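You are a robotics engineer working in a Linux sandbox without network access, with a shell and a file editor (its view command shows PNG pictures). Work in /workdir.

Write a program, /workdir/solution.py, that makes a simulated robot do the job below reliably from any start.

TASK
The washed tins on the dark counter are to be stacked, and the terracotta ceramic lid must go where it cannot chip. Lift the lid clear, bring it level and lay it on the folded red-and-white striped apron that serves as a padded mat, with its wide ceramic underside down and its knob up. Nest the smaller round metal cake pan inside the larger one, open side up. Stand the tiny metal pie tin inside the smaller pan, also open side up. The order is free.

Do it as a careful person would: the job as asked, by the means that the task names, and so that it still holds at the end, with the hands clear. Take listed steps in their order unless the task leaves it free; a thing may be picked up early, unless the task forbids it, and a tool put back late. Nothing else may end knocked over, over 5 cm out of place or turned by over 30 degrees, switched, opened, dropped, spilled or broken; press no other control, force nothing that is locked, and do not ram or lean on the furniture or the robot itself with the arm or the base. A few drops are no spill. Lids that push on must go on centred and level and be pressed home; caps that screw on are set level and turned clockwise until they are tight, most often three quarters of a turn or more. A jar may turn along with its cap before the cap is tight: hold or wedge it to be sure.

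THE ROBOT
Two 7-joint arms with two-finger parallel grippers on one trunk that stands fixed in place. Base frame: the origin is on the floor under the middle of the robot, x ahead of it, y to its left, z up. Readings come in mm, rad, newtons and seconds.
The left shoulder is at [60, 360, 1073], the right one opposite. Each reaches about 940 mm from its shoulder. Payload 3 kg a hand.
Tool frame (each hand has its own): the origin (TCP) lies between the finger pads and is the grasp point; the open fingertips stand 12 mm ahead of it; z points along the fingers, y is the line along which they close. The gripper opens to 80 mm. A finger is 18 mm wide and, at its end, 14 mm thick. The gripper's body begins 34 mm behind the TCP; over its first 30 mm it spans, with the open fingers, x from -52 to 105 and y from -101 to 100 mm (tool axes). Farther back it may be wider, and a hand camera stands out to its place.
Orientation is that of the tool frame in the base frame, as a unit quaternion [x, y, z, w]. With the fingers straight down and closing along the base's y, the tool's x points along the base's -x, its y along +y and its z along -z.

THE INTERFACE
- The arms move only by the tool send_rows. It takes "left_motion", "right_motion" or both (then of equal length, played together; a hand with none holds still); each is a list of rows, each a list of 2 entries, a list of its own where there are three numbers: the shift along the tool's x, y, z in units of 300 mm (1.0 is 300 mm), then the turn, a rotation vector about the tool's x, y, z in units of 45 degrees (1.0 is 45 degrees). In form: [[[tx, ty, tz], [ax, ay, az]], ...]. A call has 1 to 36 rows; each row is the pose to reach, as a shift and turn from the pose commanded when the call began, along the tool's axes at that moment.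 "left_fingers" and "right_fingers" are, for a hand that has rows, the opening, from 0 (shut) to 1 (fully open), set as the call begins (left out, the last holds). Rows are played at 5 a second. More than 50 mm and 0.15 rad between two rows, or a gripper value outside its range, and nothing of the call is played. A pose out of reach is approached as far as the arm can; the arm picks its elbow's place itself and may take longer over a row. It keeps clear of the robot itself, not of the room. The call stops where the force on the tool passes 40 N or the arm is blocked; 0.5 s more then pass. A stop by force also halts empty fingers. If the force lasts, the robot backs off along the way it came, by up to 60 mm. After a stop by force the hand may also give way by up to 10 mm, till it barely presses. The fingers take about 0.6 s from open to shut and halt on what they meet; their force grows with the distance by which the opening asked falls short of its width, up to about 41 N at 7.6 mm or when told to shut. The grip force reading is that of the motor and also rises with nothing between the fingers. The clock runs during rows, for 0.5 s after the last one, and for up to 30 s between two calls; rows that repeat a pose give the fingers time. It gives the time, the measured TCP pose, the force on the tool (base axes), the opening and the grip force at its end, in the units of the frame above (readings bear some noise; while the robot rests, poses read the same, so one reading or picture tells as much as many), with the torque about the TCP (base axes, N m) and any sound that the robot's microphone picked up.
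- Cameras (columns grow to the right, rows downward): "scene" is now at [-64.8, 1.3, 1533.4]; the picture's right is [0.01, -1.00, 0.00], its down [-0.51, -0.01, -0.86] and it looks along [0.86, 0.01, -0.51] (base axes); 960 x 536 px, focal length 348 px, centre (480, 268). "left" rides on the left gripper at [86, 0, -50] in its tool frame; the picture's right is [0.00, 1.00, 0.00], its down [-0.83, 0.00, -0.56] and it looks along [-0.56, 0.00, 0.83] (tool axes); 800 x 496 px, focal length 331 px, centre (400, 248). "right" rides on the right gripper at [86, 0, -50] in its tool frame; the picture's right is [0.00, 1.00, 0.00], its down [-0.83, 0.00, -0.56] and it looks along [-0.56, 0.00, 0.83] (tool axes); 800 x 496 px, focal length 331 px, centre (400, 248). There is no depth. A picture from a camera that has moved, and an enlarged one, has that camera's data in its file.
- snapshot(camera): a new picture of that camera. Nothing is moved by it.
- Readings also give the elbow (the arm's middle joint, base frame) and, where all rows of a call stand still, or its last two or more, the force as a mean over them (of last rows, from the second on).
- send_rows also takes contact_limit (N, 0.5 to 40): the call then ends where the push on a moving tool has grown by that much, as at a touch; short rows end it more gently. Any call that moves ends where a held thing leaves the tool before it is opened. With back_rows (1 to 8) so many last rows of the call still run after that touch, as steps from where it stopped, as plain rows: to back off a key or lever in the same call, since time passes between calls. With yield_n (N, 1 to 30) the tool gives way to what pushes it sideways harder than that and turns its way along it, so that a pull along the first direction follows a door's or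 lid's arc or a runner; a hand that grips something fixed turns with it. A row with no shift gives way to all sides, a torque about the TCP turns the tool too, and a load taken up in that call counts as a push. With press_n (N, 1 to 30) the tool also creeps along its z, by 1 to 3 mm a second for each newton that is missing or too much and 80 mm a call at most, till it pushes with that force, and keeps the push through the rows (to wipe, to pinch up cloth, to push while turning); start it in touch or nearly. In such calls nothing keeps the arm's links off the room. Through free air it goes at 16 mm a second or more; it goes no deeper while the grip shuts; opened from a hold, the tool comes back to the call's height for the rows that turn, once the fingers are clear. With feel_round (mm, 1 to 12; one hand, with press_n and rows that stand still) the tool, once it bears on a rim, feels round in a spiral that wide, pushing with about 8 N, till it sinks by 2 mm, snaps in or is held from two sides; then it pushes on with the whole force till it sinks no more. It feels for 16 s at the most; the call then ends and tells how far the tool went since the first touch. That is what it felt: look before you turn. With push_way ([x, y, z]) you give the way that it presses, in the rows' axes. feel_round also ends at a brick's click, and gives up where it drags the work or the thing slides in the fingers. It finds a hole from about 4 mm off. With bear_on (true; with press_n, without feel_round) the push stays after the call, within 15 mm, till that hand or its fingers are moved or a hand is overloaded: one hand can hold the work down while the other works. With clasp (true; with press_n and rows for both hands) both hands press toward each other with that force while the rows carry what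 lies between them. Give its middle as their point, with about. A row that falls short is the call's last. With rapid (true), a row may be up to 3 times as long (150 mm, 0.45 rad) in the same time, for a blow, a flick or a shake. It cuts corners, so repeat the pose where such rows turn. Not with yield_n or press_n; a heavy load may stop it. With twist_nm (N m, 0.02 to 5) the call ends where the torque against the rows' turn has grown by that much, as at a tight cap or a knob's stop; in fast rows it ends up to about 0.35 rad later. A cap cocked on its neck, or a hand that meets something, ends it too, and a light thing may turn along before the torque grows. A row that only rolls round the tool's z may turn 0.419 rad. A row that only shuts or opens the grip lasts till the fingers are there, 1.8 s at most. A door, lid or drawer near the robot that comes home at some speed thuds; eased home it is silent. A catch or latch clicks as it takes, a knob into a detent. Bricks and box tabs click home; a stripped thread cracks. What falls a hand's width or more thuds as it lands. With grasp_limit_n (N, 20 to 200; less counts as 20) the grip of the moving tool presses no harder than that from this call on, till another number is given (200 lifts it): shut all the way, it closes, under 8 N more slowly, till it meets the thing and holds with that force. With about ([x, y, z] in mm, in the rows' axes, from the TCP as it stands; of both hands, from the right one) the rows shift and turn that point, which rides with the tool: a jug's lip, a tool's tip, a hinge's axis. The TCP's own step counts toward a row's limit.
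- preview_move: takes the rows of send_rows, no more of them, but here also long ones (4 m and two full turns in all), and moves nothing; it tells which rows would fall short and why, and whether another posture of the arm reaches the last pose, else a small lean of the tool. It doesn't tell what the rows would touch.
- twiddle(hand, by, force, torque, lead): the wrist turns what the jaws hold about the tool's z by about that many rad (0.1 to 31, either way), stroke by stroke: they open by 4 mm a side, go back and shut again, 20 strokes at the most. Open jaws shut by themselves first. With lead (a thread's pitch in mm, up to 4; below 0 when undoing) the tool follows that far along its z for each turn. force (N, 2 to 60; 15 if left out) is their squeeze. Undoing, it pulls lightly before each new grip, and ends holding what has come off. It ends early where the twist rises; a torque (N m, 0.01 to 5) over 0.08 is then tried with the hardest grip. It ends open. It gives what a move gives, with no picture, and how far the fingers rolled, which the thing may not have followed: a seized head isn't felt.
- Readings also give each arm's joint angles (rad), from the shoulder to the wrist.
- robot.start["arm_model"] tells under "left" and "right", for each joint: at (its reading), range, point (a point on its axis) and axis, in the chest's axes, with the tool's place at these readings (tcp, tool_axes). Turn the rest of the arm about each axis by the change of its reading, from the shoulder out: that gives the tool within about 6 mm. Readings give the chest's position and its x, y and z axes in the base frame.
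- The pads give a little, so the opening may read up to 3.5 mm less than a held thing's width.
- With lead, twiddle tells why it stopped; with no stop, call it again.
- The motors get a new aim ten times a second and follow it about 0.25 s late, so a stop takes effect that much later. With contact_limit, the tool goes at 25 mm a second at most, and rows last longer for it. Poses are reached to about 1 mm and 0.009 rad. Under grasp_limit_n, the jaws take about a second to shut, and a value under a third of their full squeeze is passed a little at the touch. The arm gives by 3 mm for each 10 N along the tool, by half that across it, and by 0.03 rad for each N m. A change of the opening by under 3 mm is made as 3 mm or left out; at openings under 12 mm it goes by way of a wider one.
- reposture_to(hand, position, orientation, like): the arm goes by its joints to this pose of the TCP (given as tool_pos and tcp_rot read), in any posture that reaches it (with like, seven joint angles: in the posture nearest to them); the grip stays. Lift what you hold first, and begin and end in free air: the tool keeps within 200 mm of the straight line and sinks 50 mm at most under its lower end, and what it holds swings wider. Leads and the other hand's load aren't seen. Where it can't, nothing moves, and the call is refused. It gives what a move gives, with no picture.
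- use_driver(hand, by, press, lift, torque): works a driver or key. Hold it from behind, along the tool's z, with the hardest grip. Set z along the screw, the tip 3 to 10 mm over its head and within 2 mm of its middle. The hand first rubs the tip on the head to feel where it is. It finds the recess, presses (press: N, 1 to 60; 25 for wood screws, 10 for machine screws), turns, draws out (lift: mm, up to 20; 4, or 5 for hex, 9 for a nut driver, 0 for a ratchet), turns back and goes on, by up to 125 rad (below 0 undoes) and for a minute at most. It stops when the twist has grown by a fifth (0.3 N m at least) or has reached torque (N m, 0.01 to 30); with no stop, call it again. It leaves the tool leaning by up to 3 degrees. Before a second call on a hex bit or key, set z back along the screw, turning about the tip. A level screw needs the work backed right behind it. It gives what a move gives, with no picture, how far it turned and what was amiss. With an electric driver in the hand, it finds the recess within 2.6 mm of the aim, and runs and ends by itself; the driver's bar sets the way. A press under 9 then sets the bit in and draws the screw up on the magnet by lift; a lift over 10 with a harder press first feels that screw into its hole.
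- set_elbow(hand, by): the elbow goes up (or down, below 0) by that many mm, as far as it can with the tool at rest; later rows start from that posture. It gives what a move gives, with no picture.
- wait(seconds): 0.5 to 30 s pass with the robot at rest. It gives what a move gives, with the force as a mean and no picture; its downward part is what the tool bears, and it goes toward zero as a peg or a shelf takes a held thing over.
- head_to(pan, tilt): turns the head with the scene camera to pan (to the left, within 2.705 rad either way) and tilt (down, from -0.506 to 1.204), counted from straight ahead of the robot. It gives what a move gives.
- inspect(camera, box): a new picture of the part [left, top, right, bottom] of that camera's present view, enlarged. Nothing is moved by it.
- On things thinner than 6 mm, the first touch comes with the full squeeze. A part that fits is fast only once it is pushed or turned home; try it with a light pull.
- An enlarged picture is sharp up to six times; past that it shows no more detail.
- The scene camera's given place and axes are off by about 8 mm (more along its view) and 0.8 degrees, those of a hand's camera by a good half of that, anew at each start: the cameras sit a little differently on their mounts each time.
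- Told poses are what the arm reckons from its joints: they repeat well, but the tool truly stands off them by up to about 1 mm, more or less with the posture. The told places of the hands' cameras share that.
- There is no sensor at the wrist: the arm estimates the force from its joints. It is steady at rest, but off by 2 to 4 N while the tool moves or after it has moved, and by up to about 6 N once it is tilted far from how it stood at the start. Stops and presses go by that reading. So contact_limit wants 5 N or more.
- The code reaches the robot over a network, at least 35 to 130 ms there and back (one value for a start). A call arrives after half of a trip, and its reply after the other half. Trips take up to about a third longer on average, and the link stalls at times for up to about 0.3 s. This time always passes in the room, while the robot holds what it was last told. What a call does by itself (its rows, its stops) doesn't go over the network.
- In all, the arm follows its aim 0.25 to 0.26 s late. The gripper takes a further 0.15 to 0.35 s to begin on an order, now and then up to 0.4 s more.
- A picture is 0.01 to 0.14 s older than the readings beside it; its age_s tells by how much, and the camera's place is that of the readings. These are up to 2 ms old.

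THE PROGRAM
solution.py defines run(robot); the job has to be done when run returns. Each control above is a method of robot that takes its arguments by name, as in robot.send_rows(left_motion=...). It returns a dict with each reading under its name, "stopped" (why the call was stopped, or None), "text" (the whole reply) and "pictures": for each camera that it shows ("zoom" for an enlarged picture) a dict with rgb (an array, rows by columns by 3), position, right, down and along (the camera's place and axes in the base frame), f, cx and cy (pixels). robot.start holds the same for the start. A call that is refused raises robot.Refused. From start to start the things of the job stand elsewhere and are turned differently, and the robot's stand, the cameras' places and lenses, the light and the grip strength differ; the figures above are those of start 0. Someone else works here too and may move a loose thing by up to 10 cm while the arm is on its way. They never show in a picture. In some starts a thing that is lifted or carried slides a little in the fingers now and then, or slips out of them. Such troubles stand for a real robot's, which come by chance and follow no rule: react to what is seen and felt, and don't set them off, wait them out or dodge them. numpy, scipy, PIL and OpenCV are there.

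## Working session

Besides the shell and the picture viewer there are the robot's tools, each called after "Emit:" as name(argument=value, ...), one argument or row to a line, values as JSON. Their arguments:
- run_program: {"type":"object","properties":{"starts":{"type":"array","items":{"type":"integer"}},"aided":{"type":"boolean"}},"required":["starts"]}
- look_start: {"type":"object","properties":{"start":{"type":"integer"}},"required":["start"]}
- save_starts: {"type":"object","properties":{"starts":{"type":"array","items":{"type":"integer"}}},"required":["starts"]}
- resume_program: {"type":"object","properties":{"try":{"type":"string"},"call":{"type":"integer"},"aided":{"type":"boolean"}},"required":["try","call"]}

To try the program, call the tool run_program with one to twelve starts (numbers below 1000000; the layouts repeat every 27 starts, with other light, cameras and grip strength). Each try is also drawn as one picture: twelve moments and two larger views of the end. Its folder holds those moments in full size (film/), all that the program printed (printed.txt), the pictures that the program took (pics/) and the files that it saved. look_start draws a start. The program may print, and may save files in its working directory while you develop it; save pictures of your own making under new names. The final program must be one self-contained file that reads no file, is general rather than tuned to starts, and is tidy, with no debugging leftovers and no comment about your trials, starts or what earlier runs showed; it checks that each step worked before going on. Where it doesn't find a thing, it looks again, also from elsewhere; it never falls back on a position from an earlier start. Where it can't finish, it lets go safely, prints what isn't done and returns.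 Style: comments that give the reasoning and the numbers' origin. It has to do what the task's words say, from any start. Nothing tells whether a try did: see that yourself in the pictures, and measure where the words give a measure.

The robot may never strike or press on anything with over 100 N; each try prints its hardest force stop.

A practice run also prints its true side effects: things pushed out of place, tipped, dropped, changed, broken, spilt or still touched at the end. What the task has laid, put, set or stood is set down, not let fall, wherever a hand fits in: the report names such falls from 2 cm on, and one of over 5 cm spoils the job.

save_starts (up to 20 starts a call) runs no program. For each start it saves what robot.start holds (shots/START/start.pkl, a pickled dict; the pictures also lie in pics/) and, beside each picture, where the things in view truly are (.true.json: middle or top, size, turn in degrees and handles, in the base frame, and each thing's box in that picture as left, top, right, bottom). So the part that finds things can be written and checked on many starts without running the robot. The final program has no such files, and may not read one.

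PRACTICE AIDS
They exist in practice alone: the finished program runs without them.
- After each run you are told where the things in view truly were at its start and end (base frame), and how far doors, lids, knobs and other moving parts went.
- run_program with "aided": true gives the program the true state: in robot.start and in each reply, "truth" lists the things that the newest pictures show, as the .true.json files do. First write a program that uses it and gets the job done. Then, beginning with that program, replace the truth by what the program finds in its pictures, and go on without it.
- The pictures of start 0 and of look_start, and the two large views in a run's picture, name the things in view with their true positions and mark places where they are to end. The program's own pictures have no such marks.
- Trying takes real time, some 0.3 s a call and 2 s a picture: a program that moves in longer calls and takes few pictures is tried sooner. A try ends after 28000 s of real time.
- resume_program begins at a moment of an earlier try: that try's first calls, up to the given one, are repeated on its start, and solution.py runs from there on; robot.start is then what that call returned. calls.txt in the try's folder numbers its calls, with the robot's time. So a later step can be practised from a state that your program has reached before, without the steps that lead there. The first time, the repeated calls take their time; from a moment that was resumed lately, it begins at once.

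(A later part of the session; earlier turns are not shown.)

```bash
cd /workdir && cat src/3_arm.py src/4_plan.py
```

```text
# ---------------------------------------------------------------------------- moving

FINGERS_DOWN = np.diag([-1.0, 1.0, -1.0])
CAMERA = np.array([86.0, 0.0, -50.0])   # in the tool frame
OPEN = 80.0

# The hand and the last link as balls (x, y, z, radius) in the tool frame: the gripper's body,
# the box and the camera on it, the cable's nose, and the wrist up to its cap.
HAND = np.array([(x, y, -46, 12) for x in (-10, 10) for y in range(-91, 92, 14)]
                + [(0, y, -80, 31) for y in range(-75, 76, 25)]
                + [(-47, -11, -48, 6), (-47, 11, -48, 6), (-37, 0, -64, 20), (52, 0, -66, 18), (90, 0, -58, 21)]
                + [(0, y, -135, 32) for y in (-78, 78)]
                + [(0, 0, z, 50) for z in (-130, -170, -207, -243)], float)
# A finger from its tip up, with y counted from its pad.
FINGER = np.array([(0, 7, 4, 10), (0, 7, -4, 10), (0, 11, -13, 12), (0, 14, -24, 14)], float)


def tool_axes(heading, tilt, spin):
    """Fingers down, tipped by tilt toward heading, then spun about themselves (degrees).

    At spin 0 the camera trails the fingers; at 180 it is beyond them and looks back.
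    """
    return (yawed(heading) @ turn(-LEFT * np.radians(tilt)) @ FINGERS_DOWN @ yawed(spin))


def hand_balls(pose, width):
    finger = FINGER + [0, width / 2, 0, 0]
    balls = np.vstack([HAND, finger, finger * [1, -1, 1, 1]])
    return np.c_[pose.at + balls[:, :3] @ pose.axes.T, balls[:, 3]]


def raised(pose, by):
    return Pose(pose.at + by * UP, pose.axes)


def backed(pose, by):
    return Pose(pose.at - by * pose.axes[:, 2], pose.axes)


def carrying(pose, place, foot, swing):
    """The tool pose that brings a thing held at this pose level to foot, swung round."""
    change = yawed(swing) @ leaning(place.axis).T
    return Pose(foot + change @ (pose.at - place.foot), change @ pose.axes)


class Arm:
    """One arm: its readings, a model of its links, its camera and its moves."""

    def __init__(self, robot, side):
        self.robot, self.side, self.sign = robot, side, SIDES[side]
        model, chest = robot.start["arm_model"][side], np.array(robot.start["chest position"])
        self.model_angles = np.array(model["at"])
        self.model_points = chest + model["point"]
        self.model_pivots = unit(np.array(model["axis"]))
        self.model_tool = Pose(chest + model["tcp"], np.array(model["tool_axes"]).T)
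        # Near its limits, or with the elbow all but straight, the arm falls short of a pose.
        self.limits = np.array(model["range"]) + [0.1, -0.1]
        self.limits[3, 0] = 0.66
        self.camera_error = np.zeros(6)
        self.read(robot.start)

    def read(self, reply):
        self.pose = Pose(np.array(reply[f"{self.side}_tool_pos"]),
                         Rotation.from_quat(reply[f"{self.side}_tcp_rot"]).as_matrix())
        self.angles = np.array(reply[f"{self.side}_joint angles"])
        self.width = reply[f"{self.side}_grip_width"]

    def heading(self, point):
        """The direction from the shoulder to a point, in degrees."""
        x, y, _ = point - self.model_points[0]
        return np.degrees(np.arctan2(y, x))

    def may_reach(self, pose):
        """A quick test: the wrist's centre is 207 behind the TCP and 88 off the tool's axis."""
        behind = pose.at - 207 * pose.axes[:, 2] - self.model_points[0]
        along = behind @ pose.axes[:, 2]
        return np.hypot(along, np.sqrt(behind @ behind - along ** 2) - 88) < 716

    def chain(self, angles):
        """The tool's pose, and a point and the axis of each joint."""
        frame, shift = np.eye(3), np.zeros(3)
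        points, pivots = np.empty((2, 7, 3))
        for k, change in enumerate(angles - self.model_angles):
            points[k], pivots[k] = frame @ self.model_points[k] + shift, frame @ self.model_pivots[k]
            frame = frame @ turn(self.model_pivots[k] * change)
            shift = points[k] - frame @ self.model_points[k]
        return Pose(frame @ self.model_tool.at + shift, frame @ self.model_tool.axes), points, pivots

    def follow(self, angles, poses):
        """The joint angles along these poses, or None where the arm can't follow them.

        The arm settles its spare joint by the least motion, and so does this model.
        """
        track = [angles]
        for goal in poses:
            for _ in range(3):
                tool, points, pivots = self.chain(angles)
                slopes = np.vstack([np.cross(pivots, tool.at - points).T / 300, pivots.T])
                miss = np.r_[(goal.at - tool.at) / 300, turn_vector(goal.axes @ tool.axes.T)]
                angles = angles + slopes.T @ np.linalg.solve(slopes @ slopes.T + 1e-5 * np.eye(6), miss)
            # A joint that is past its margin already may stay there while the arm leaves.
            if (miss @ miss > 1e-4 or np.abs(angles - track[-1]).max() > 0.45
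                    or (angles < np.minimum(self.limits[:, 0], track[0] - 0.03)).any()
                    or (angles > np.maximum(self.limits[:, 1], track[0] + 0.03)).any()):
                return None
            track.append(angles)
        return track[1:]

    def balls(self, angles, width):
        """The arm from the shoulder to the fingertips, as balls in the base frame."""
        tool, points, pivots = self.chain(angles)
        # The forearm is round at the elbow and runs on as a bar along the wrist's inner side.
        back, inward = self.sign * pivots[4], -self.sign * pivots[5]
        forearm = np.array([(0, 0, 58), (0, 45, 52), (0, 85, 42), (45, 85, 40), (90, 80, 40), (135, 65, 45),
                            (180, 35, 55), (230, 10, 62), (280, 0, 62), (330, 0, 62), (384, 0, 62)])
        upper = np.linspace(points[0], points[2], 5)
        elbow = points[3] + np.outer([-50, 50], pivots[3])
        return np.vstack([hand_balls(tool, width),
                          np.c_[points[4] + forearm[:, :2] @ [back, inward], forearm[:, 2]],
                          np.c_[np.vstack([upper, elbow]), np.full(7, 70)]])

    def line(self, start, goal, step=40.0):
        """Poses along a straight move, a row apart.

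        Lean and twist change evenly, the twist by the way that the last joint allows: its
        range is centred 75 degrees to the arm's own side.
        """
        ends = []
        for pose in (start, goal):
            lean = leaning(-pose.axes[:, 2])
            rest = FINGERS_DOWN @ lean.T @ pose.axes
            middle = self.sign * np.radians(75)
            twist = (np.arctan2(rest[1, 0], rest[0, 0]) - middle + np.pi) % (2 * np.pi) - np.pi + middle
            ends.append(np.r_[pose.at, turn_vector(lean), twist])
        change = ends[1] - ends[0]
        turning = np.linalg.norm(change[3:6]) + abs(change[6])
        count = int(max(np.linalg.norm(change[:3]) / step, turning / min(0.12, step / 250))) + 1
        return [Pose(v[:3], turn(v[3:6]) @ FINGERS_DOWN @ turn(UP * v[6]))
                for v in np.linspace(ends[0], ends[1], count + 1)[1:]]

    def play(self, poses, **options):
        """Move through the poses; tells why the arm stopped early, or gives None."""
        for first in range(0, len(poses), 22):   # 22 rows turn by less than half a turn
            at, axes = self.pose
            rows = [[((pose.at - at) @ axes / 300).tolist(),
                     (turn_vector(axes.T @ pose.axes) / (np.pi / 4)).tolist()]
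                    for pose in poses[first:first + 22]]
            reply = self.robot.send_rows(**{f"{self.side}_motion": rows + rows[-1:]}, **options)
            self.read(reply)
            if reply["stopped"]:
                return reply["stopped"]
        return None

    def set_fingers(self, width, **options):
        """Open or shut in place; five rows give the fingers their time."""
        self.play([self.pose] * 5, **{f"{self.side}_fingers": width / OPEN}, **options)

    def feel_toward(self, goal, step):
        """Move straight and slowly till the goal or a touch; tells whether it touched.

        The force reading shifts by some newtons as the arm sets off, so only a second stop
        at the same place counts as a touch.
        """
        for _ in range(5):
            before = self.pose.at
            if not self.play(self.line(self.pose, goal, step), contact_limit=6):
                return False
            if np.linalg.norm(self.pose.at - before) < 3.0:
                break
        return True


class Kitchen:
    """What is known of the room and the things in it."""

    def __init__(self):
        self.wall = self.right_end = self.tub = self.apron = None
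        self.places = {}   # by shape

    def area(self):
        """Where on the counter a thing of the job can stand."""
        return self.wall - COUNTER_DEPTH, self.wall, self.right_end, self.tub.foot[1]

    def boxes(self):
        """The fixed obstacles, each as its low and high corner and a rounding seen from above."""
        far = 9999.0
        # The fingertips work close over the top, whose height is well known: it is given 15.
        boxes = [((-far, -far, -far), (far, far, COUNTER - 15), 0)]
        if self.wall is not None:
            x, y, _ = self.tub.foot
            long, short = np.array(TUB_HALF) - TUB_CORNER
            boxes += [((self.wall, -far, -far), (far, far, far), 0),
                      ((self.wall - CABINET_DEPTH, self.right_end, CABINET_FOOT),
                       (far, self.right_end + CABINET_END, far), 0),
                      ((x - long, y - short, 0), (x + long, far, COUNTER + TUB.height), TUB_CORNER),
                      # More tubs stand beside and behind the first, one with a jar on it.
                      ((x, y + 15, 0), (far, far, COUNTER + 195), TUB_CORNER),
                      ((x + 170, y + 30, 0), (far, far, COUNTER + 370), 0)]
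        return boxes

    def gap(self, balls, ignored=()):
        """How far these balls keep from everything but the ignored things."""
        centres, gaps = balls[:, :3], []
        for low, high, rounding in self.boxes():
            x, y, z = (centres - np.clip(centres, low, high)).T
            gaps.append(np.hypot(np.maximum(np.hypot(x, y) - rounding, 0), z))
        for shape, place in self.places.items():
            if shape not in ignored:
                x, y, z = ((centres - place.foot) @ leaning(place.axis)).T
                gaps.append(np.hypot(np.maximum(np.hypot(x, y) - shape.radius, 0),
                                     np.maximum(z - shape.height, 0)))
        return (np.min(gaps, axis=0) - balls[:, 3]).min()

    def carry_height(self, shape, start, goal):
        """The lowest height at which a thing clears by 20 mm what lies on its straight way."""
        way = np.linspace(start, goal, 30)[:, :2]
        tops = [start[2], goal[2]]
        for other, place in self.places.items():
            if other is not shape and np.hypot(*(way - place.foot[:2]).T).min() < shape.radius + other.radius + 15:
                tops.append(place.foot[2] + other.height + other.radius * np.hypot(*place.axis[:2]))
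        return max(tops) + 20.0


ROOMY, TIGHT = 20.0, 5.0   # a gap that is ample, and the least that a path may leave


class Rehearsal:
    """An arm's moves, tried on the model: where they end and the least gap that they leave."""

    def __init__(self, kitchen, arm, other):
        self.kitchen, self.arm = kitchen, arm
        self.other = other.balls(other.angles, other.width)
        self.pose, self.angles, self.gap, self.poses = arm.pose, arm.angles, np.inf, []

    def straight(self, goal, width=OPEN, ignored=(), load=None, step=40.0):
        """This rehearsal, carried on by a straight move; load is a held thing's balls."""
        after = copy.copy(self)
        if self.gap < 0:
            return after
        poses = self.arm.line(self.pose, goal, step)
        track = self.arm.follow(self.angles, poses)
        if track is None:
            after.gap = -np.inf
            return after
        balls = np.vstack([self.arm.balls(angles, width) for angles in track] + [
            np.c_[pose.at + load[:, :3] @ pose.axes.T, load[:, 3]] for pose in poses if load is not None])
        between = cdist(balls[:, :3], self.other[:, :3]) - balls[:, 3:] - self.other[:, 3]
        # The arms stop short of each other by themselves, so they are given more room.
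        after.gap = min(self.gap, self.kitchen.gap(balls, ignored), between.min() - 20)
        after.pose, after.angles, after.poses = goal, track[-1], self.poses + poses
        return after

    def travel(self, goal, ignored=()):
        """Carried on by the first roomy way to the goal, or else by the clearest."""
        low, high = sorted((self.pose, goal), key=lambda pose: pose.at[2])
        near = min(low.at[0], high.at[0])
        best = self.straight(goal, ignored=ignored)
        for corner in ((low.at[0], low.at[1], high.at[2]), low.at - 150 * low.axes[:, 2],
                       (near, low.at[1], low.at[2] + 120), (near, low.at[1] - 120 * self.arm.sign, low.at[2] + 120),
                       (near, low.at[1] - 120 * self.arm.sign, low.at[2] + 20), (near - 100, high.at[1], high.at[2])):
            if best.gap >= min(ROOMY, self.gap):
                break
            way = self.straight(Pose(np.array(corner), low.axes), ignored=ignored).straight(goal, ignored=ignored)
            best = way if way.gap > best.gap + 1 else best
        return best


# ---------------------------------------------------------------------------- choosing a grip

# offset and axes give the tool's pose from a level thing's foot; cost ranks the grips.
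Grip = namedtuple("Grip", "cost arm offset axes")
Plan = namedtuple("Plan", "grip goal holders swing gap")
# The openings to go in with and to let go, the widths that a good hold reads, and the limit
# of the squeeze: none (200) but for the thin tin.
Fingers = namedtuple("Fingers", "entry release least most squeeze")
FINGERS = {LID: Fingers(OPEN, OPEN, 26, 38, 200), SMALL: Fingers(36, 15, 2.5, 12, 200),
           TIN: Fingers(OPEN, OPEN, 60, 72, 20)}
HOVER = 75.0   # over a grip: the fingertips clear every pan, and the camera sees the whole thing


def grips_for(shape, arm, place):
    """The ways in which this hand can take the thing."""
    heading = arm.heading(place.foot)
    if shape is LID:
        # The knob's head is 40 to 54 up. Tipped by 25, the camera looks straight down on it.
        for tilt, veer in itertools.product((25, 33, 15, 40), (0, -20, 20, -40, 40)):
            yield Grip(abs(tilt - 25) + abs(veer) / 4, arm, 47.5 * UP, tool_axes(heading + veer, tilt, 180))
    elif shape is SMALL:
        # The wall is pinched 9 below the rim. It flares by 9 degrees, and the fingers do the
        # same, so that the pan hangs level.
        for veer, spin in itertools.product(range(-180, 180, 20), (90, -90)):
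            yield Grip(abs(veer) / 4 + 5 * (spin * arm.sign < 0), arm,
                       yawed(heading + veer) @ [-76, 0, 43], tool_axes(heading + veer, 9, spin))
    else:
        # Across the rim. Upright, the TCP is 3 above it, which keeps the gripper's body over
        # the pans' rims when the tin stands in them.
        for veer in range(-180, 180, 30):
            yield Grip(abs(abs(veer) - 180) / 20, arm, 26 * UP, tool_axes(heading + veer, 0, 0))
        for tilt, veer, height in itertools.product((30, 22, 14, 38, 46), range(-90, 91, 10), (22, 26)):
            yield Grip(20 + abs(tilt - 30) / 2 + abs(veer) / 4 + 4 * (height - 22), arm, height * UP,
                       tool_axes(heading + veer, tilt, 180))


def upright(grip):
    return grip.axes[2, 2] < -0.99


def grip_pose(grip, place):
    frame = leaning(place.axis)
    return Pose(place.foot + frame @ grip.offset, frame @ grip.axes)


def load_of(shape, place, pose):
    """A held thing's lower and upper edge as balls in the tool frame."""
    rings = np.vstack([circle(shape.radius - 8, height, 16) for height in (8, shape.rings[-1, 0, 2] - 4)])
    points = place.foot + rings @ leaning(place.axis).T
    return np.c_[(points - pose.at) @ pose.axes, np.full(len(points), 8)]


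def post_of(arm, shift=(0, 0, 0)):
    """Where a hand waits and watches: high over its side of the counter, looking down.

    With the fingers tipped by 42 degrees, the camera sees from the front edge to the wall.
    """
    axes = turn(-AHEAD * arm.sign * np.radians(8)) @ tool_axes(0, 42, 180)
    return Pose(np.add([600, -115 + 305 * arm.sign, 1390], shift) - axes @ CAMERA, axes)


def surroundings(kitchen, shape):
    """The thing and any pan that it stands in, which the fingers enter by design."""
    foot = kitchen.places[shape].foot
    return (shape,) + tuple(pan for pan in (LARGE, SMALL)
                            if shape is TIN and apart(kitchen.places[pan].foot, foot) < 0.7 * pan.radius)


def plan_move(kitchen, arms, shape, goals_for, failed=()):
    """The cheapest grip with which the whole move leaves ample room, or else the clearest.

    goals_for gives, for a grip, the places to which it may take the thing, each with the
    things that it then rests in. Grips much like the failed ones are left out.
    """
    place, fingers, around = kitchen.places[shape], FINGERS[shape], surroundings(kitchen, shape)
    starts = {arm: Rehearsal(kitchen, arm, other) for arm, other in zip(arms, arms[::-1])}
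    best_gap, best = TIGHT, None
    for grip in sorted((grip for arm in arms for grip in grips_for(shape, arm, place)), key=lambda g: g.cost):
        arm, pose = grip.arm, grip_pose(grip, place)
        if (any(old.arm is arm and np.linalg.norm(old.axes - grip.axes) < 0.2 for old in failed)
                or not arm.may_reach(pose) or kitchen.gap(hand_balls(pose, fingers.entry), around) < best_gap):
            continue
        gripped = None
        for goal, holders in goals_for(grip):
            height = kitchen.carry_height(shape, place.foot, goal)
            follow = arm.heading(goal) - arm.heading(place.foot)
            for swing in (follow / 2, follow, 0, follow - 35, follow + 35):
                down = carrying(pose, place, goal, swing)
                if not arm.may_reach(down) or kitchen.gap(hand_balls(down, OPEN), (shape,) + holders) < best_gap:
                    continue
                gripped = gripped or starts[arm].travel(raised(pose, HOVER)).straight(pose, fingers.entry, around)
                way = (gripped.straight(raised(pose, height - place.foot[2]), fingers.entry, around)
                       .straight(raised(down, height - goal[2]), fingers.entry, (shape,), load_of(shape, place, pose))
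                       .straight(down, fingers.release, (shape,) + holders)
                       .straight(backed(down, HOVER), fingers.release, (shape,) + holders))
                if way.gap > best_gap + 0.5:
                    way = way.travel(post_of(arm), (shape,))
                if way.gap > best_gap + 0.5:
                    best = Plan(grip, goal, holders, swing, way.gap)
                    best_gap = way.gap
                if best_gap >= ROOMY - 4:
                    return best
    return best


def into_small_pan(kitchen):
    """The tin's goal. Only an upright hand gets low enough between the pans' rims."""
    goal = kitchen.places[SMALL].foot + PAN_FLOOR * UP
    return lambda grip: [(goal, (LARGE, SMALL))] if upright(grip) else []


def staging_spots(kitchen, arms):
    """A few free places on the counter from which an upright hand can take the tin on."""
    front, _, right, left = kitchen.area()
    taken = [(place.foot, shape.radius) for shape, place in kitchen.places.items() if shape is not TIN]
    taken += [(kitchen.apron.foot, 1.4 * APRON_HALF), (kitchen.tub.foot, 1.4 * TUB.radius)]
    spots = [np.array([x, y, COUNTER]) for x in front + np.arange(80, 250, 40) for y in np.arange(right + 80, left, 30)]
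    # Past 100 mm more room is of no use, and a shorter way is better.
    spots.sort(key=lambda spot: 0.2 * apart(spot, kitchen.places[LARGE].foot) + 0.1 * spot[0]
               + 0.05 * apart(spot, kitchen.places[TIN].foot)
               - min([100] + [apart(spot, foot) - radius for foot, radius in taken]))

    def serves(spot):
        later = copy.copy(kitchen)
        later.places = {**kitchen.places, TIN: standing(*spot)}
        plan = plan_move(later, arms, TIN, into_small_pan(later))
        return plan is not None and plan.gap > 15

    return list(itertools.islice(filter(serves, spots[:20]), 3))
```

```bash
cd /workdir && cat src/5_job.py; cat tail_dev.py
```

```text
# ---------------------------------------------------------------------------- the job

# The heights at which each thing's foot can rest when it is level.
RESTS = {LID: (COUNTER + LARGE.height - 2, APRON_TOP, COUNTER), LARGE: (COUNTER,),
         SMALL: (COUNTER + PAN_FLOOR / 2,), TIN: (COUNTER + PAN_FLOOR,), TUB: (COUNTER,)}
# Other places to look from, as shifts of both posts.
LOOKOUTS = (0, 0, 0), (70, 110, -50), (70, -110, -50), (-60, 0, 30)
STEPS = {LID: "lay the lid on the apron", SMALL: "nest the small pan in the large one",
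         TIN: "stand the pie tin in the small pan"}


def coloured(view):
    """The pixels of lid and apron, whose edges are not to be taken for a rim."""
    return cv2.dilate(np.uint8(view.red | view.orange), np.ones((7, 7))) > 0


def around(foot, reach):
    return foot[0] - reach, foot[0] + reach, foot[1] - reach, foot[1] + reach


def locate(shape, views, area, known=None, hidden=coloured):
    """A sighting of a thing that rests level somewhere in an area, or None."""
    hidden = None if shape is LID else hidden
    guesses = candidates(shape, views, area, [(height, UP) for height in RESTS[shape]], hidden)
    # The lid rocks by a few degrees on the pan's rim; the others stand flat.
    return best_fit(shape, guesses + [known] * (known is not None), views,
                    (12, 5, 0.06 if shape is LID else 0.02), hidden)


def locate_fallen(shape, views, last):
    """A sighting of a thing that may lean on something near where it was last, or None."""
    hidden = None if shape is LID else coloured
    axes = [UP] + [tool_axes(heading, tilt, 0)[:, 2] * -1 for tilt in (15, 32) for heading in range(0, 360, 45)]
    stances = list(itertools.product(np.arange(COUNTER, COUNTER + 75, 12), axes))
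    guesses = candidates(shape, views, around(last.foot, 120), stances, hidden, either=True, count=8)
    sighting = best_fit(shape, guesses, views, (12, 12, 0.25), hidden)
    return sighting if sighting and sighting.share > 0.75 else None


class Job:
    def __init__(self, robot):
        self.robot = robot
        self.arms = [Arm(robot, side) for side in SIDES]
        self.kitchen = Kitchen()
        self.calibrated = False
        self.failed = {shape: [] for shape in STEPS}   # grips that went wrong
        self.undone = list(STEPS)

    def work(self):
        """Survey and move until all is seen in place. Without trouble it takes five rounds."""
        for rounds_left in range(15, -1, -1):
            try:
                if not self.calibrated:
                    self.calibrate()
                self.survey()
                self.undone = [shape for shape in STEPS if not self.in_place(shape)]
                if not self.undone or not rounds_left:
                    return
                self.move(self.undone[0])
            except (Setback, self.robot.Refused) as setback:
                print("Setback:", setback)

    # Getting about

    def rehearse(self, arm):
        return Rehearsal(self.kitchen, arm, next(other for other in self.arms if other is not arm))

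    def go(self, way, least=TIGHT):
        """Play a rehearsed way, and check that the hand got to its end."""
        if way.gap < least:
            raise Setback(f"no clear way for the {way.arm.side} arm")
        stopped = way.arm.play(way.poses)
        if stopped or np.linalg.norm(way.arm.pose.at - way.pose.at) > 5:
            raise Setback(stopped or f"the {way.arm.side} arm fell short")

    def travel(self, arm, goal):
        if np.linalg.norm(goal.at - arm.pose.at) > 3 or np.abs(goal.axes - arm.pose.axes).max() > 0.03:
            # A hand that stands in a tight place may leave it by a way that is no tighter.
            here = self.kitchen.gap(arm.balls(arm.angles, OPEN))
            self.go(self.rehearse(arm).travel(goal), min(TIGHT, here - 1))

    def take_posts(self, shift=(0, 0, 0)):
        for arm in sorted(self.arms, key=lambda arm: (round(arm.pose.at[2], -2), -arm.sign * shift[1])):
            self.travel(arm, post_of(arm, shift))
            if arm.width < OPEN - 5:
                arm.set_fingers(OPEN)

    # Looking

    def look(self, *arms):
        """A new view from each of these hands, or from both."""
        blockers = np.vstack([arm.balls(arm.angles, arm.width) for arm in self.arms])
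        return [View(self.robot.snapshot(camera=arm.side)["pictures"][arm.side], arm.side,
                     arm.camera_error, blockers) for arm in arms or self.arms]

    def find_furniture(self, left, right):
        """Place the wall, the counter's right end and the tubs; tells whether all were seen."""
        tub = locate(TUB, [left], (520, 900, 150, 600), hidden=None)
        wall = counter_edge([left, right], np.linspace([0, -450, COUNTER], [0, 150, COUNTER], 30), AHEAD, (850, 1150))
        end = counter_edge([right], np.linspace([520, 0, COUNTER], [980, 0, COUNTER], 24), -LEFT, (350, 750))
        if tub is None or wall is None or end is None:
            return False
        self.kitchen.tub, self.kitchen.wall, self.kitchen.right_end = tub.place, wall, -end
        return True

    def calibrate(self):
        """Find how the hand cameras sit: each looks at the things from afar and from three sides."""
        kitchen = self.kitchen
        for shift in LOOKOUTS:
            self.take_posts(shift)
            views = self.look()
            if self.find_furniture(*views):
                # As yet the two cameras disagree, so each is asked alone.
                for shape, view in itertools.product((LID, SMALL, TIN), views):
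                    sighting = locate(shape, [view], kitchen.area())
                    if sighting and sighting.share > 0.8:
                        kitchen.places[shape] = sighting.place
                if LID in kitchen.places:
                    break
        else:
            raise Setback("the counter and the lid are not to be seen")
        self.take_posts()
        x, y, _ = kitchen.places[LID].foot
        kitchen.places[LARGE] = standing(x, y, COUNTER)
        for arm in self.arms:
            for spin in (180, 90, 0):
                axes = tool_axes(0, 0, spin * arm.sign)
                middle = np.array([x, y + 90 + 80 * arm.sign, COUNTER + 185])
                way = self.rehearse(arm).travel(Pose(middle + 40 * axes[:, 0], axes))
                if way.gap > ROOMY - 5:
                    self.go(way)
                    views += self.look(arm)
            self.travel(arm, post_of(arm))
        sightings = [(view, shape, locate(shape, [view], around(place.foot, 30)))
                     for view in views for shape, place in kitchen.places.items()]
        errors = mounting_errors([entry for entry in sightings if entry[2] and entry[2].share > 0.8])
        for arm in self.arms:
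            arm.camera_error = errors[arm.side]
        self.calibrated = True

    def survey(self):
        """Find every thing anew, from the posts or else from other places."""
        kitchen = self.kitchen
        missing, apron = [LID, LARGE, SMALL, TIN], None
        for shift in LOOKOUTS:
            self.take_posts(shift)
            views = self.look()
            self.find_furniture(*views)
            for shape in list(missing):
                last = kitchen.places.get(shape)
                sighting = locate(shape, views, kitchen.area(), last)
                if sighting is None and last is not None and shape is not LARGE:
                    sighting = locate_fallen(shape, views, last)
                if sighting:
                    kitchen.places[shape] = sighting.place
                    missing.remove(shape)
                elif shape is LARGE and LID not in missing and kitchen.places[LID].foot[2] > RESTS[LID][0] - 10:
                    kitchen.places[LARGE] = standing(*kitchen.places[LID].foot[:2], COUNTER)   # under its lid
                    missing.remove(shape)
            apron = apron or self.see_apron(views)
            if apron and not missing:
                kitchen.apron = apron
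                self.take_posts()
                return
        raise Setback("not to be seen: " + ", ".join([shape.name for shape in missing] + ["apron"] * (not apron)))

    def see_apron(self, views):
        pans = [(shape, place) for shape, place in self.kitchen.places.items() if shape is not LID]
        return find_apron(views, self.kitchen.area(), near=self.kitchen.apron,
                          hidden=lambda view: np.any([view.shadow_of(*pan) for pan in pans], axis=0))

    def in_place(self, shape):
        """Whether the thing lies level, at its goal's height and well within it."""
        place = self.kitchen.places[shape]
        if shape is LID:
            goal, play = self.kitchen.apron.foot, 20
        else:
            pan = LARGE if shape is SMALL else SMALL
            goal, play = self.kitchen.places[pan].foot + PAN_FLOOR * UP, pan.radius - shape.radius
        return apart(place.foot, goal) < play and abs(place.foot[2] - goal[2]) < 6 and tilt_of(place) < 6

    # Moving a thing

    def move(self, shape):
        """Take a thing to its goal; a tin that is out of an upright hand's reach, a stage nearer."""
        kitchen, failed = self.kitchen, self.failed[shape]
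        if shape is TIN:
            plan = plan_move(kitchen, self.arms, TIN, into_small_pan(kitchen), failed)
            if plan is None or plan.gap < 12:
                spots = [(spot, ()) for spot in staging_spots(kitchen, self.arms)]
                staged = plan_move(kitchen, self.arms, TIN, lambda grip: spots, failed)
                plan = max(filter(None, (plan, staged)), key=lambda plan: plan.gap, default=None)
        else:
            goal = (kitchen.apron.foot, ()) if shape is LID else (kitchen.places[LARGE].foot + PAN_FLOOR * UP, (LARGE,))
            plan = plan_move(kitchen, self.arms, shape, lambda grip: [goal], failed)
        if plan is None:
            failed.clear()
            raise Setback(f"no way to grip the {shape.name}")
        arm = plan.grip.arm
        self.reach_for(shape, plan.grip)
        source = arm.pose
        try:
            self.grip(shape, plan.grip)
            self.deliver(shape, plan)
        except (Setback, self.robot.Refused):
            self.put_back(arm, source)
            raise
        finally:
            self.let_go(arm, shape)

    def reach_for(self, shape, grip):
        """Bring the open fingers round the thing, looking at it twice on the way down."""
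        kitchen, arm = self.kitchen, grip.arm
        self.travel(arm, raised(grip_pose(grip, kitchen.places[shape]), HOVER))
        if FINGERS[shape].entry < OPEN:
            arm.set_fingers(FINGERS[shape].entry)
        for height in (35, 0):   # at 35 the fingertips are still 13 over the thing
            expected = kitchen.places[shape]
            sighting = fit(shape, expected, self.look(arm), (8, 2, 0.02), hidden=None if shape is LID else coloured)
            if not sighting.sure or apart(sighting.place.foot, expected.foot) > 10:
                arm.feel_toward(raised(arm.pose, 40), 5)
                raise Setback(f"the {shape.name} is no longer where it was")
            kitchen.places[shape] = sighting.place
            if arm.feel_toward(raised(grip_pose(grip, sighting.place), height), 5):
                self.failed[shape].append(grip)
                arm.feel_toward(raised(arm.pose, HOVER), 5)
                raise Setback(f"the hand met something on its way to the {shape.name}")

    def grip(self, shape, grip):
        fingers = FINGERS[shape]
        grip.arm.set_fingers(0, grasp_limit_n=fingers.squeeze)
        if not fingers.least < grip.arm.width < fingers.most:
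            self.failed[shape].append(grip)
            raise Setback(f"the fingers did not get hold of the {shape.name}")

    def deliver(self, shape, plan):
        """Carry the held thing low, line it up over its goal, and lower it till it rests."""
        kitchen, arm = self.kitchen, plan.grip.arm
        goal, swing = plan.goal, plan.swing
        height = kitchen.carry_height(shape, kitchen.places[shape].foot, goal)
        self.carry(arm, shape, raised(arm.pose, height - kitchen.places[shape].foot[2]), surroundings(kitchen, shape))
        for _ in range(8):
            views = self.look()
            held = self.see_held(shape, views)
            goal = self.see_goal(shape, plan, views)
            height = max(height, kitchen.carry_height(shape, [*held.foot[:2], goal[2]], goal))
            if held.foot[2] - shape.radius * np.hypot(*held.axis[:2]) < height - 12:   # it hangs low
                self.carry(arm, shape, raised(arm.pose, height - held.foot[2] + shape.radius * np.hypot(*held.axis[:2])),
                           (shape,) + plan.holders)
                held = kitchen.places[shape]
            over = carrying(arm.pose, held, np.r_[goal[:2], height], swing)
            self.carry(arm, shape, over, (shape,))
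            swing = 0
            if apart(held.foot, goal) > 10 or tilt_of(held) > 5:
                continue
            if self.lower(arm, shape, goal):
                return
            self.carry(arm, shape, over, (shape,) + plan.holders)
        raise Setback(f"the {shape.name} does not come to rest at its goal")

    def ride(self, arm, shape, before):
        """Move a held thing's place along with the hand, and check that it is still held."""
        place, change = self.kitchen.places[shape], arm.pose.axes @ before.axes.T
        self.kitchen.places[shape] = Place(arm.pose.at + change @ (place.foot - before.at), change @ place.axis)
        if arm.width < 2:
            raise Setback(f"the {shape.name} slipped out of the fingers")

    def carry(self, arm, shape, goal, ignored):
        before = arm.pose
        level_move = apart(goal.at, before.at) > 15
        load = load_of(shape, self.kitchen.places[shape], before) if level_move else None
        try:
            self.go(self.rehearse(arm).straight(goal, arm.width, ignored, load, step=20), least=0)
        finally:
            self.ride(arm, shape, before)

    def lower(self, arm, shape, goal):
        """Set the held thing down by touch; tells whether it is then seen to rest at its goal."""
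        before = arm.pose
        drop = self.kitchen.places[shape].foot[2] - goal[2]
        if not arm.feel_toward(raised(before, 12 - drop), 5):
            arm.feel_toward(raised(before, -10 - drop), 2.5)
        self.ride(arm, shape, before)
        held = self.see_held(shape, self.look())
        return abs(held.foot[2] - goal[2]) < 6 and tilt_of(held) < 8

    def see_held(self, shape, views):
        """Measure how the thing hangs: it settles in the grip, and it may slide."""
        expected = self.kitchen.places[shape]
        hidden = None if shape is LID else coloured
        sightings = [fit(shape, expected, views, spread, reach, hidden)
                     for spread, reach in (((4, 4, 0.06), 10), ((12, 12, 0.25), 28))]
        sighting = max(sightings, key=lambda s: s.share * s.extent + 0.05 * (s is sightings[0]))
        if not sighting.sure:
            raise Setback(f"the {shape.name} is not to be seen in the hand")
        self.kitchen.places[shape] = sighting.place
        return sighting.place

    def see_goal(self, shape, plan, views):
        """Where the held thing's foot is to go, by the newest views."""
        kitchen = self.kitchen
        if shape is LID:
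            apron = self.see_apron(views)
            if apron is None:
                raise Setback("the apron is not to be seen")
            kitchen.apron = apron
            return apron.foot
        if not plan.holders:
            return plan.goal
        pan, held = plan.holders[-1], kitchen.places[shape]
        last = kitchen.places[pan]
        sighting = locate(pan, views, around(last.foot, 120), last,
                          lambda view: coloured(view) | view.shadow_of(shape, held))
        if sighting is None:
            raise Setback(f"the {pan.name} is not to be seen")
        for holder in plan.holders:
            kitchen.places[holder] = standing(*kitchen.places[holder].foot + (sighting.place.foot - last.foot) * [1, 1, 0])
        goal = kitchen.places[pan].foot + PAN_FLOOR * UP
        if shape is SMALL:   # off centre by 6, which leaves the outer finger room to open
            goal = goal + 6 * unit((held.foot - plan.grip.arm.pose.at) * [1, 1, 0])
        return goal

    def put_back(self, arm, source):
        """Whatever the fingers still hold is set down by touch where it was taken."""
        if arm.width > 2 and np.linalg.norm(arm.pose.at - source.at) > 3:
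            clear = max(arm.pose.at[2], source.at[2] + 85)   # over the pans' rims
            if apart(arm.pose.at, source.at) > 15:
                arm.feel_toward(raised(arm.pose, clear - arm.pose.at[2]), 5)
                arm.feel_toward(raised(source, clear - source.at[2]), 5)
            arm.feel_toward(raised(arm.pose, source.at[2] - 10 - arm.pose.at[2]), 3)

    def let_go(self, arm, shape):
        """Open, and draw the fingers off along their own length."""
        arm.set_fingers(FINGERS[shape].release, grasp_limit_n=200)
        arm.feel_toward(backed(arm.pose, 30), 5)
        arm.play(arm.line(arm.pose, backed(arm.pose, HOVER - 30), 20))


def run(robot):
    job = Job(robot)
    job.work()
    for shape in job.undone:
        print("Not done:", STEPS[shape])
    if not job.undone:
        print("Done: the lid lies on the apron, and the pans and the tin are nested.")


import pickle, time, traceback
_run = run
_NAMES = {LID: 'filter lid', LARGE: 'round cake pan', SMALL: 'small cake pan', TIN: 'empty pie tin'}
class _Spy:
    def __init__(s, r): s.r = r; s.start = r.start; s.Refused = r.Refused; s.T = {}; s.log = []; s.n = 0; s.out = open('dev.txt', 'w')
    def say(s, *a): print(f'[{s.n}]', *a, file=s.out, flush=True)
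    def __getattr__(s, name):
        def call(**k):
            o = getattr(s.r, name)(**k); s.n += 1
            for t in o.get('truth', []): s.T[t['name']] = t
            s.log.append((name, k, {a: b for a, b in o.items() if a != 'pictures'}))
            if name == 'send_rows':
                h = 'left' if 'left_motion' in k else 'right'
                s.say('  rows', h[0], len(k[h + '_motion']), {a: b for a, b in k.items() if 'motion' not in a}, o[h + '_tool_pos'], 'F', o[h + '_contact_force'], 'w', o[h + '_grip_width'], (o['stopped'] or '')[:110], [f'{a}: {b}' for a, b in o.items() if 'sound' in a or 'reach' in a or 'hear' in a])
            return o
        return call
def run(robot):
    spy = _Spy(robot); np.set_printoptions(suppress=True, precision=1)
    def told(job, shape):
        p = job.kitchen.places.get(shape); t = spy.T.get(_NAMES[shape])
        if p is None: return 'none'
        c = p.foot + p.axis * shape.height / 2
        return f'{shape.name} {p.foot} tilt {tilt_of(p):.1f}' + (f' err {c - t["centre"]} true tilt {t["tilt"]}' if t else '')
    def wrap(name, after):
        f = getattr(Job, name)
        def g(job, *a, **k):
            t = time.time()
            try: r = f(job, *a, **k)
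            except Exception as e: spy.say(name, 'RAISED', repr(e)); raise
            spy.say(name, f'{time.time() - t:.0f}s', after(job, r, *a)); return r
        setattr(Job, name, g)
    wrap('calibrate', lambda j, r: [a.camera_error * [1, 1, 1, 1e3, 1e3, 1e3] for a in j.arms])
    wrap('survey', lambda j, r: '\n     '.join([f'wall {j.kitchen.wall} end {j.kitchen.right_end} tub {j.kitchen.tub.foot} apron {j.kitchen.apron}'] + [told(j, s) for s in _NAMES]))
    wrap('reach_for', lambda j, r, s, g: told(j, s))
    wrap('see_held', lambda j, r, s, v: told(j, s))
    wrap('see_goal', lambda j, r, *a: r)
    wrap('lower', lambda j, r, *a: r)
    wrap('move', lambda j, r, s: s.name)
    g = globals(); pm = g['plan_move']; ft = g['fit']; depth = []
    def plan(k, arms, shape, *a):
        p = pm(k, arms, shape, *a)
        if a[1:]: spy.say('plan', shape.name, p and (p.grip.arm.side, p.grip.axes[:, 2].round(2).tolist(), p.goal, round(p.swing), round(p.gap)))
        return p
    g['plan_move'] = plan
    fits = []
    def fit_(shape, guess, views, spread, *a, **k):
        s = ft(shape, guess, views, spread, *a, **k)
        if spread[0] in (4, 8) or spread[2] > 0.2: spy.say('   fit', shape.name, spread, s.place.foot, f'{tilt_of(s.place):.1f} share {s.share:.2f} extent {s.extent:.2f}')
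        return s
    g['fit'] = fit_
    try: _run(spy)
    finally: pickle.dump((robot.start, spy.log), open('log.pkl', 'wb'))
```

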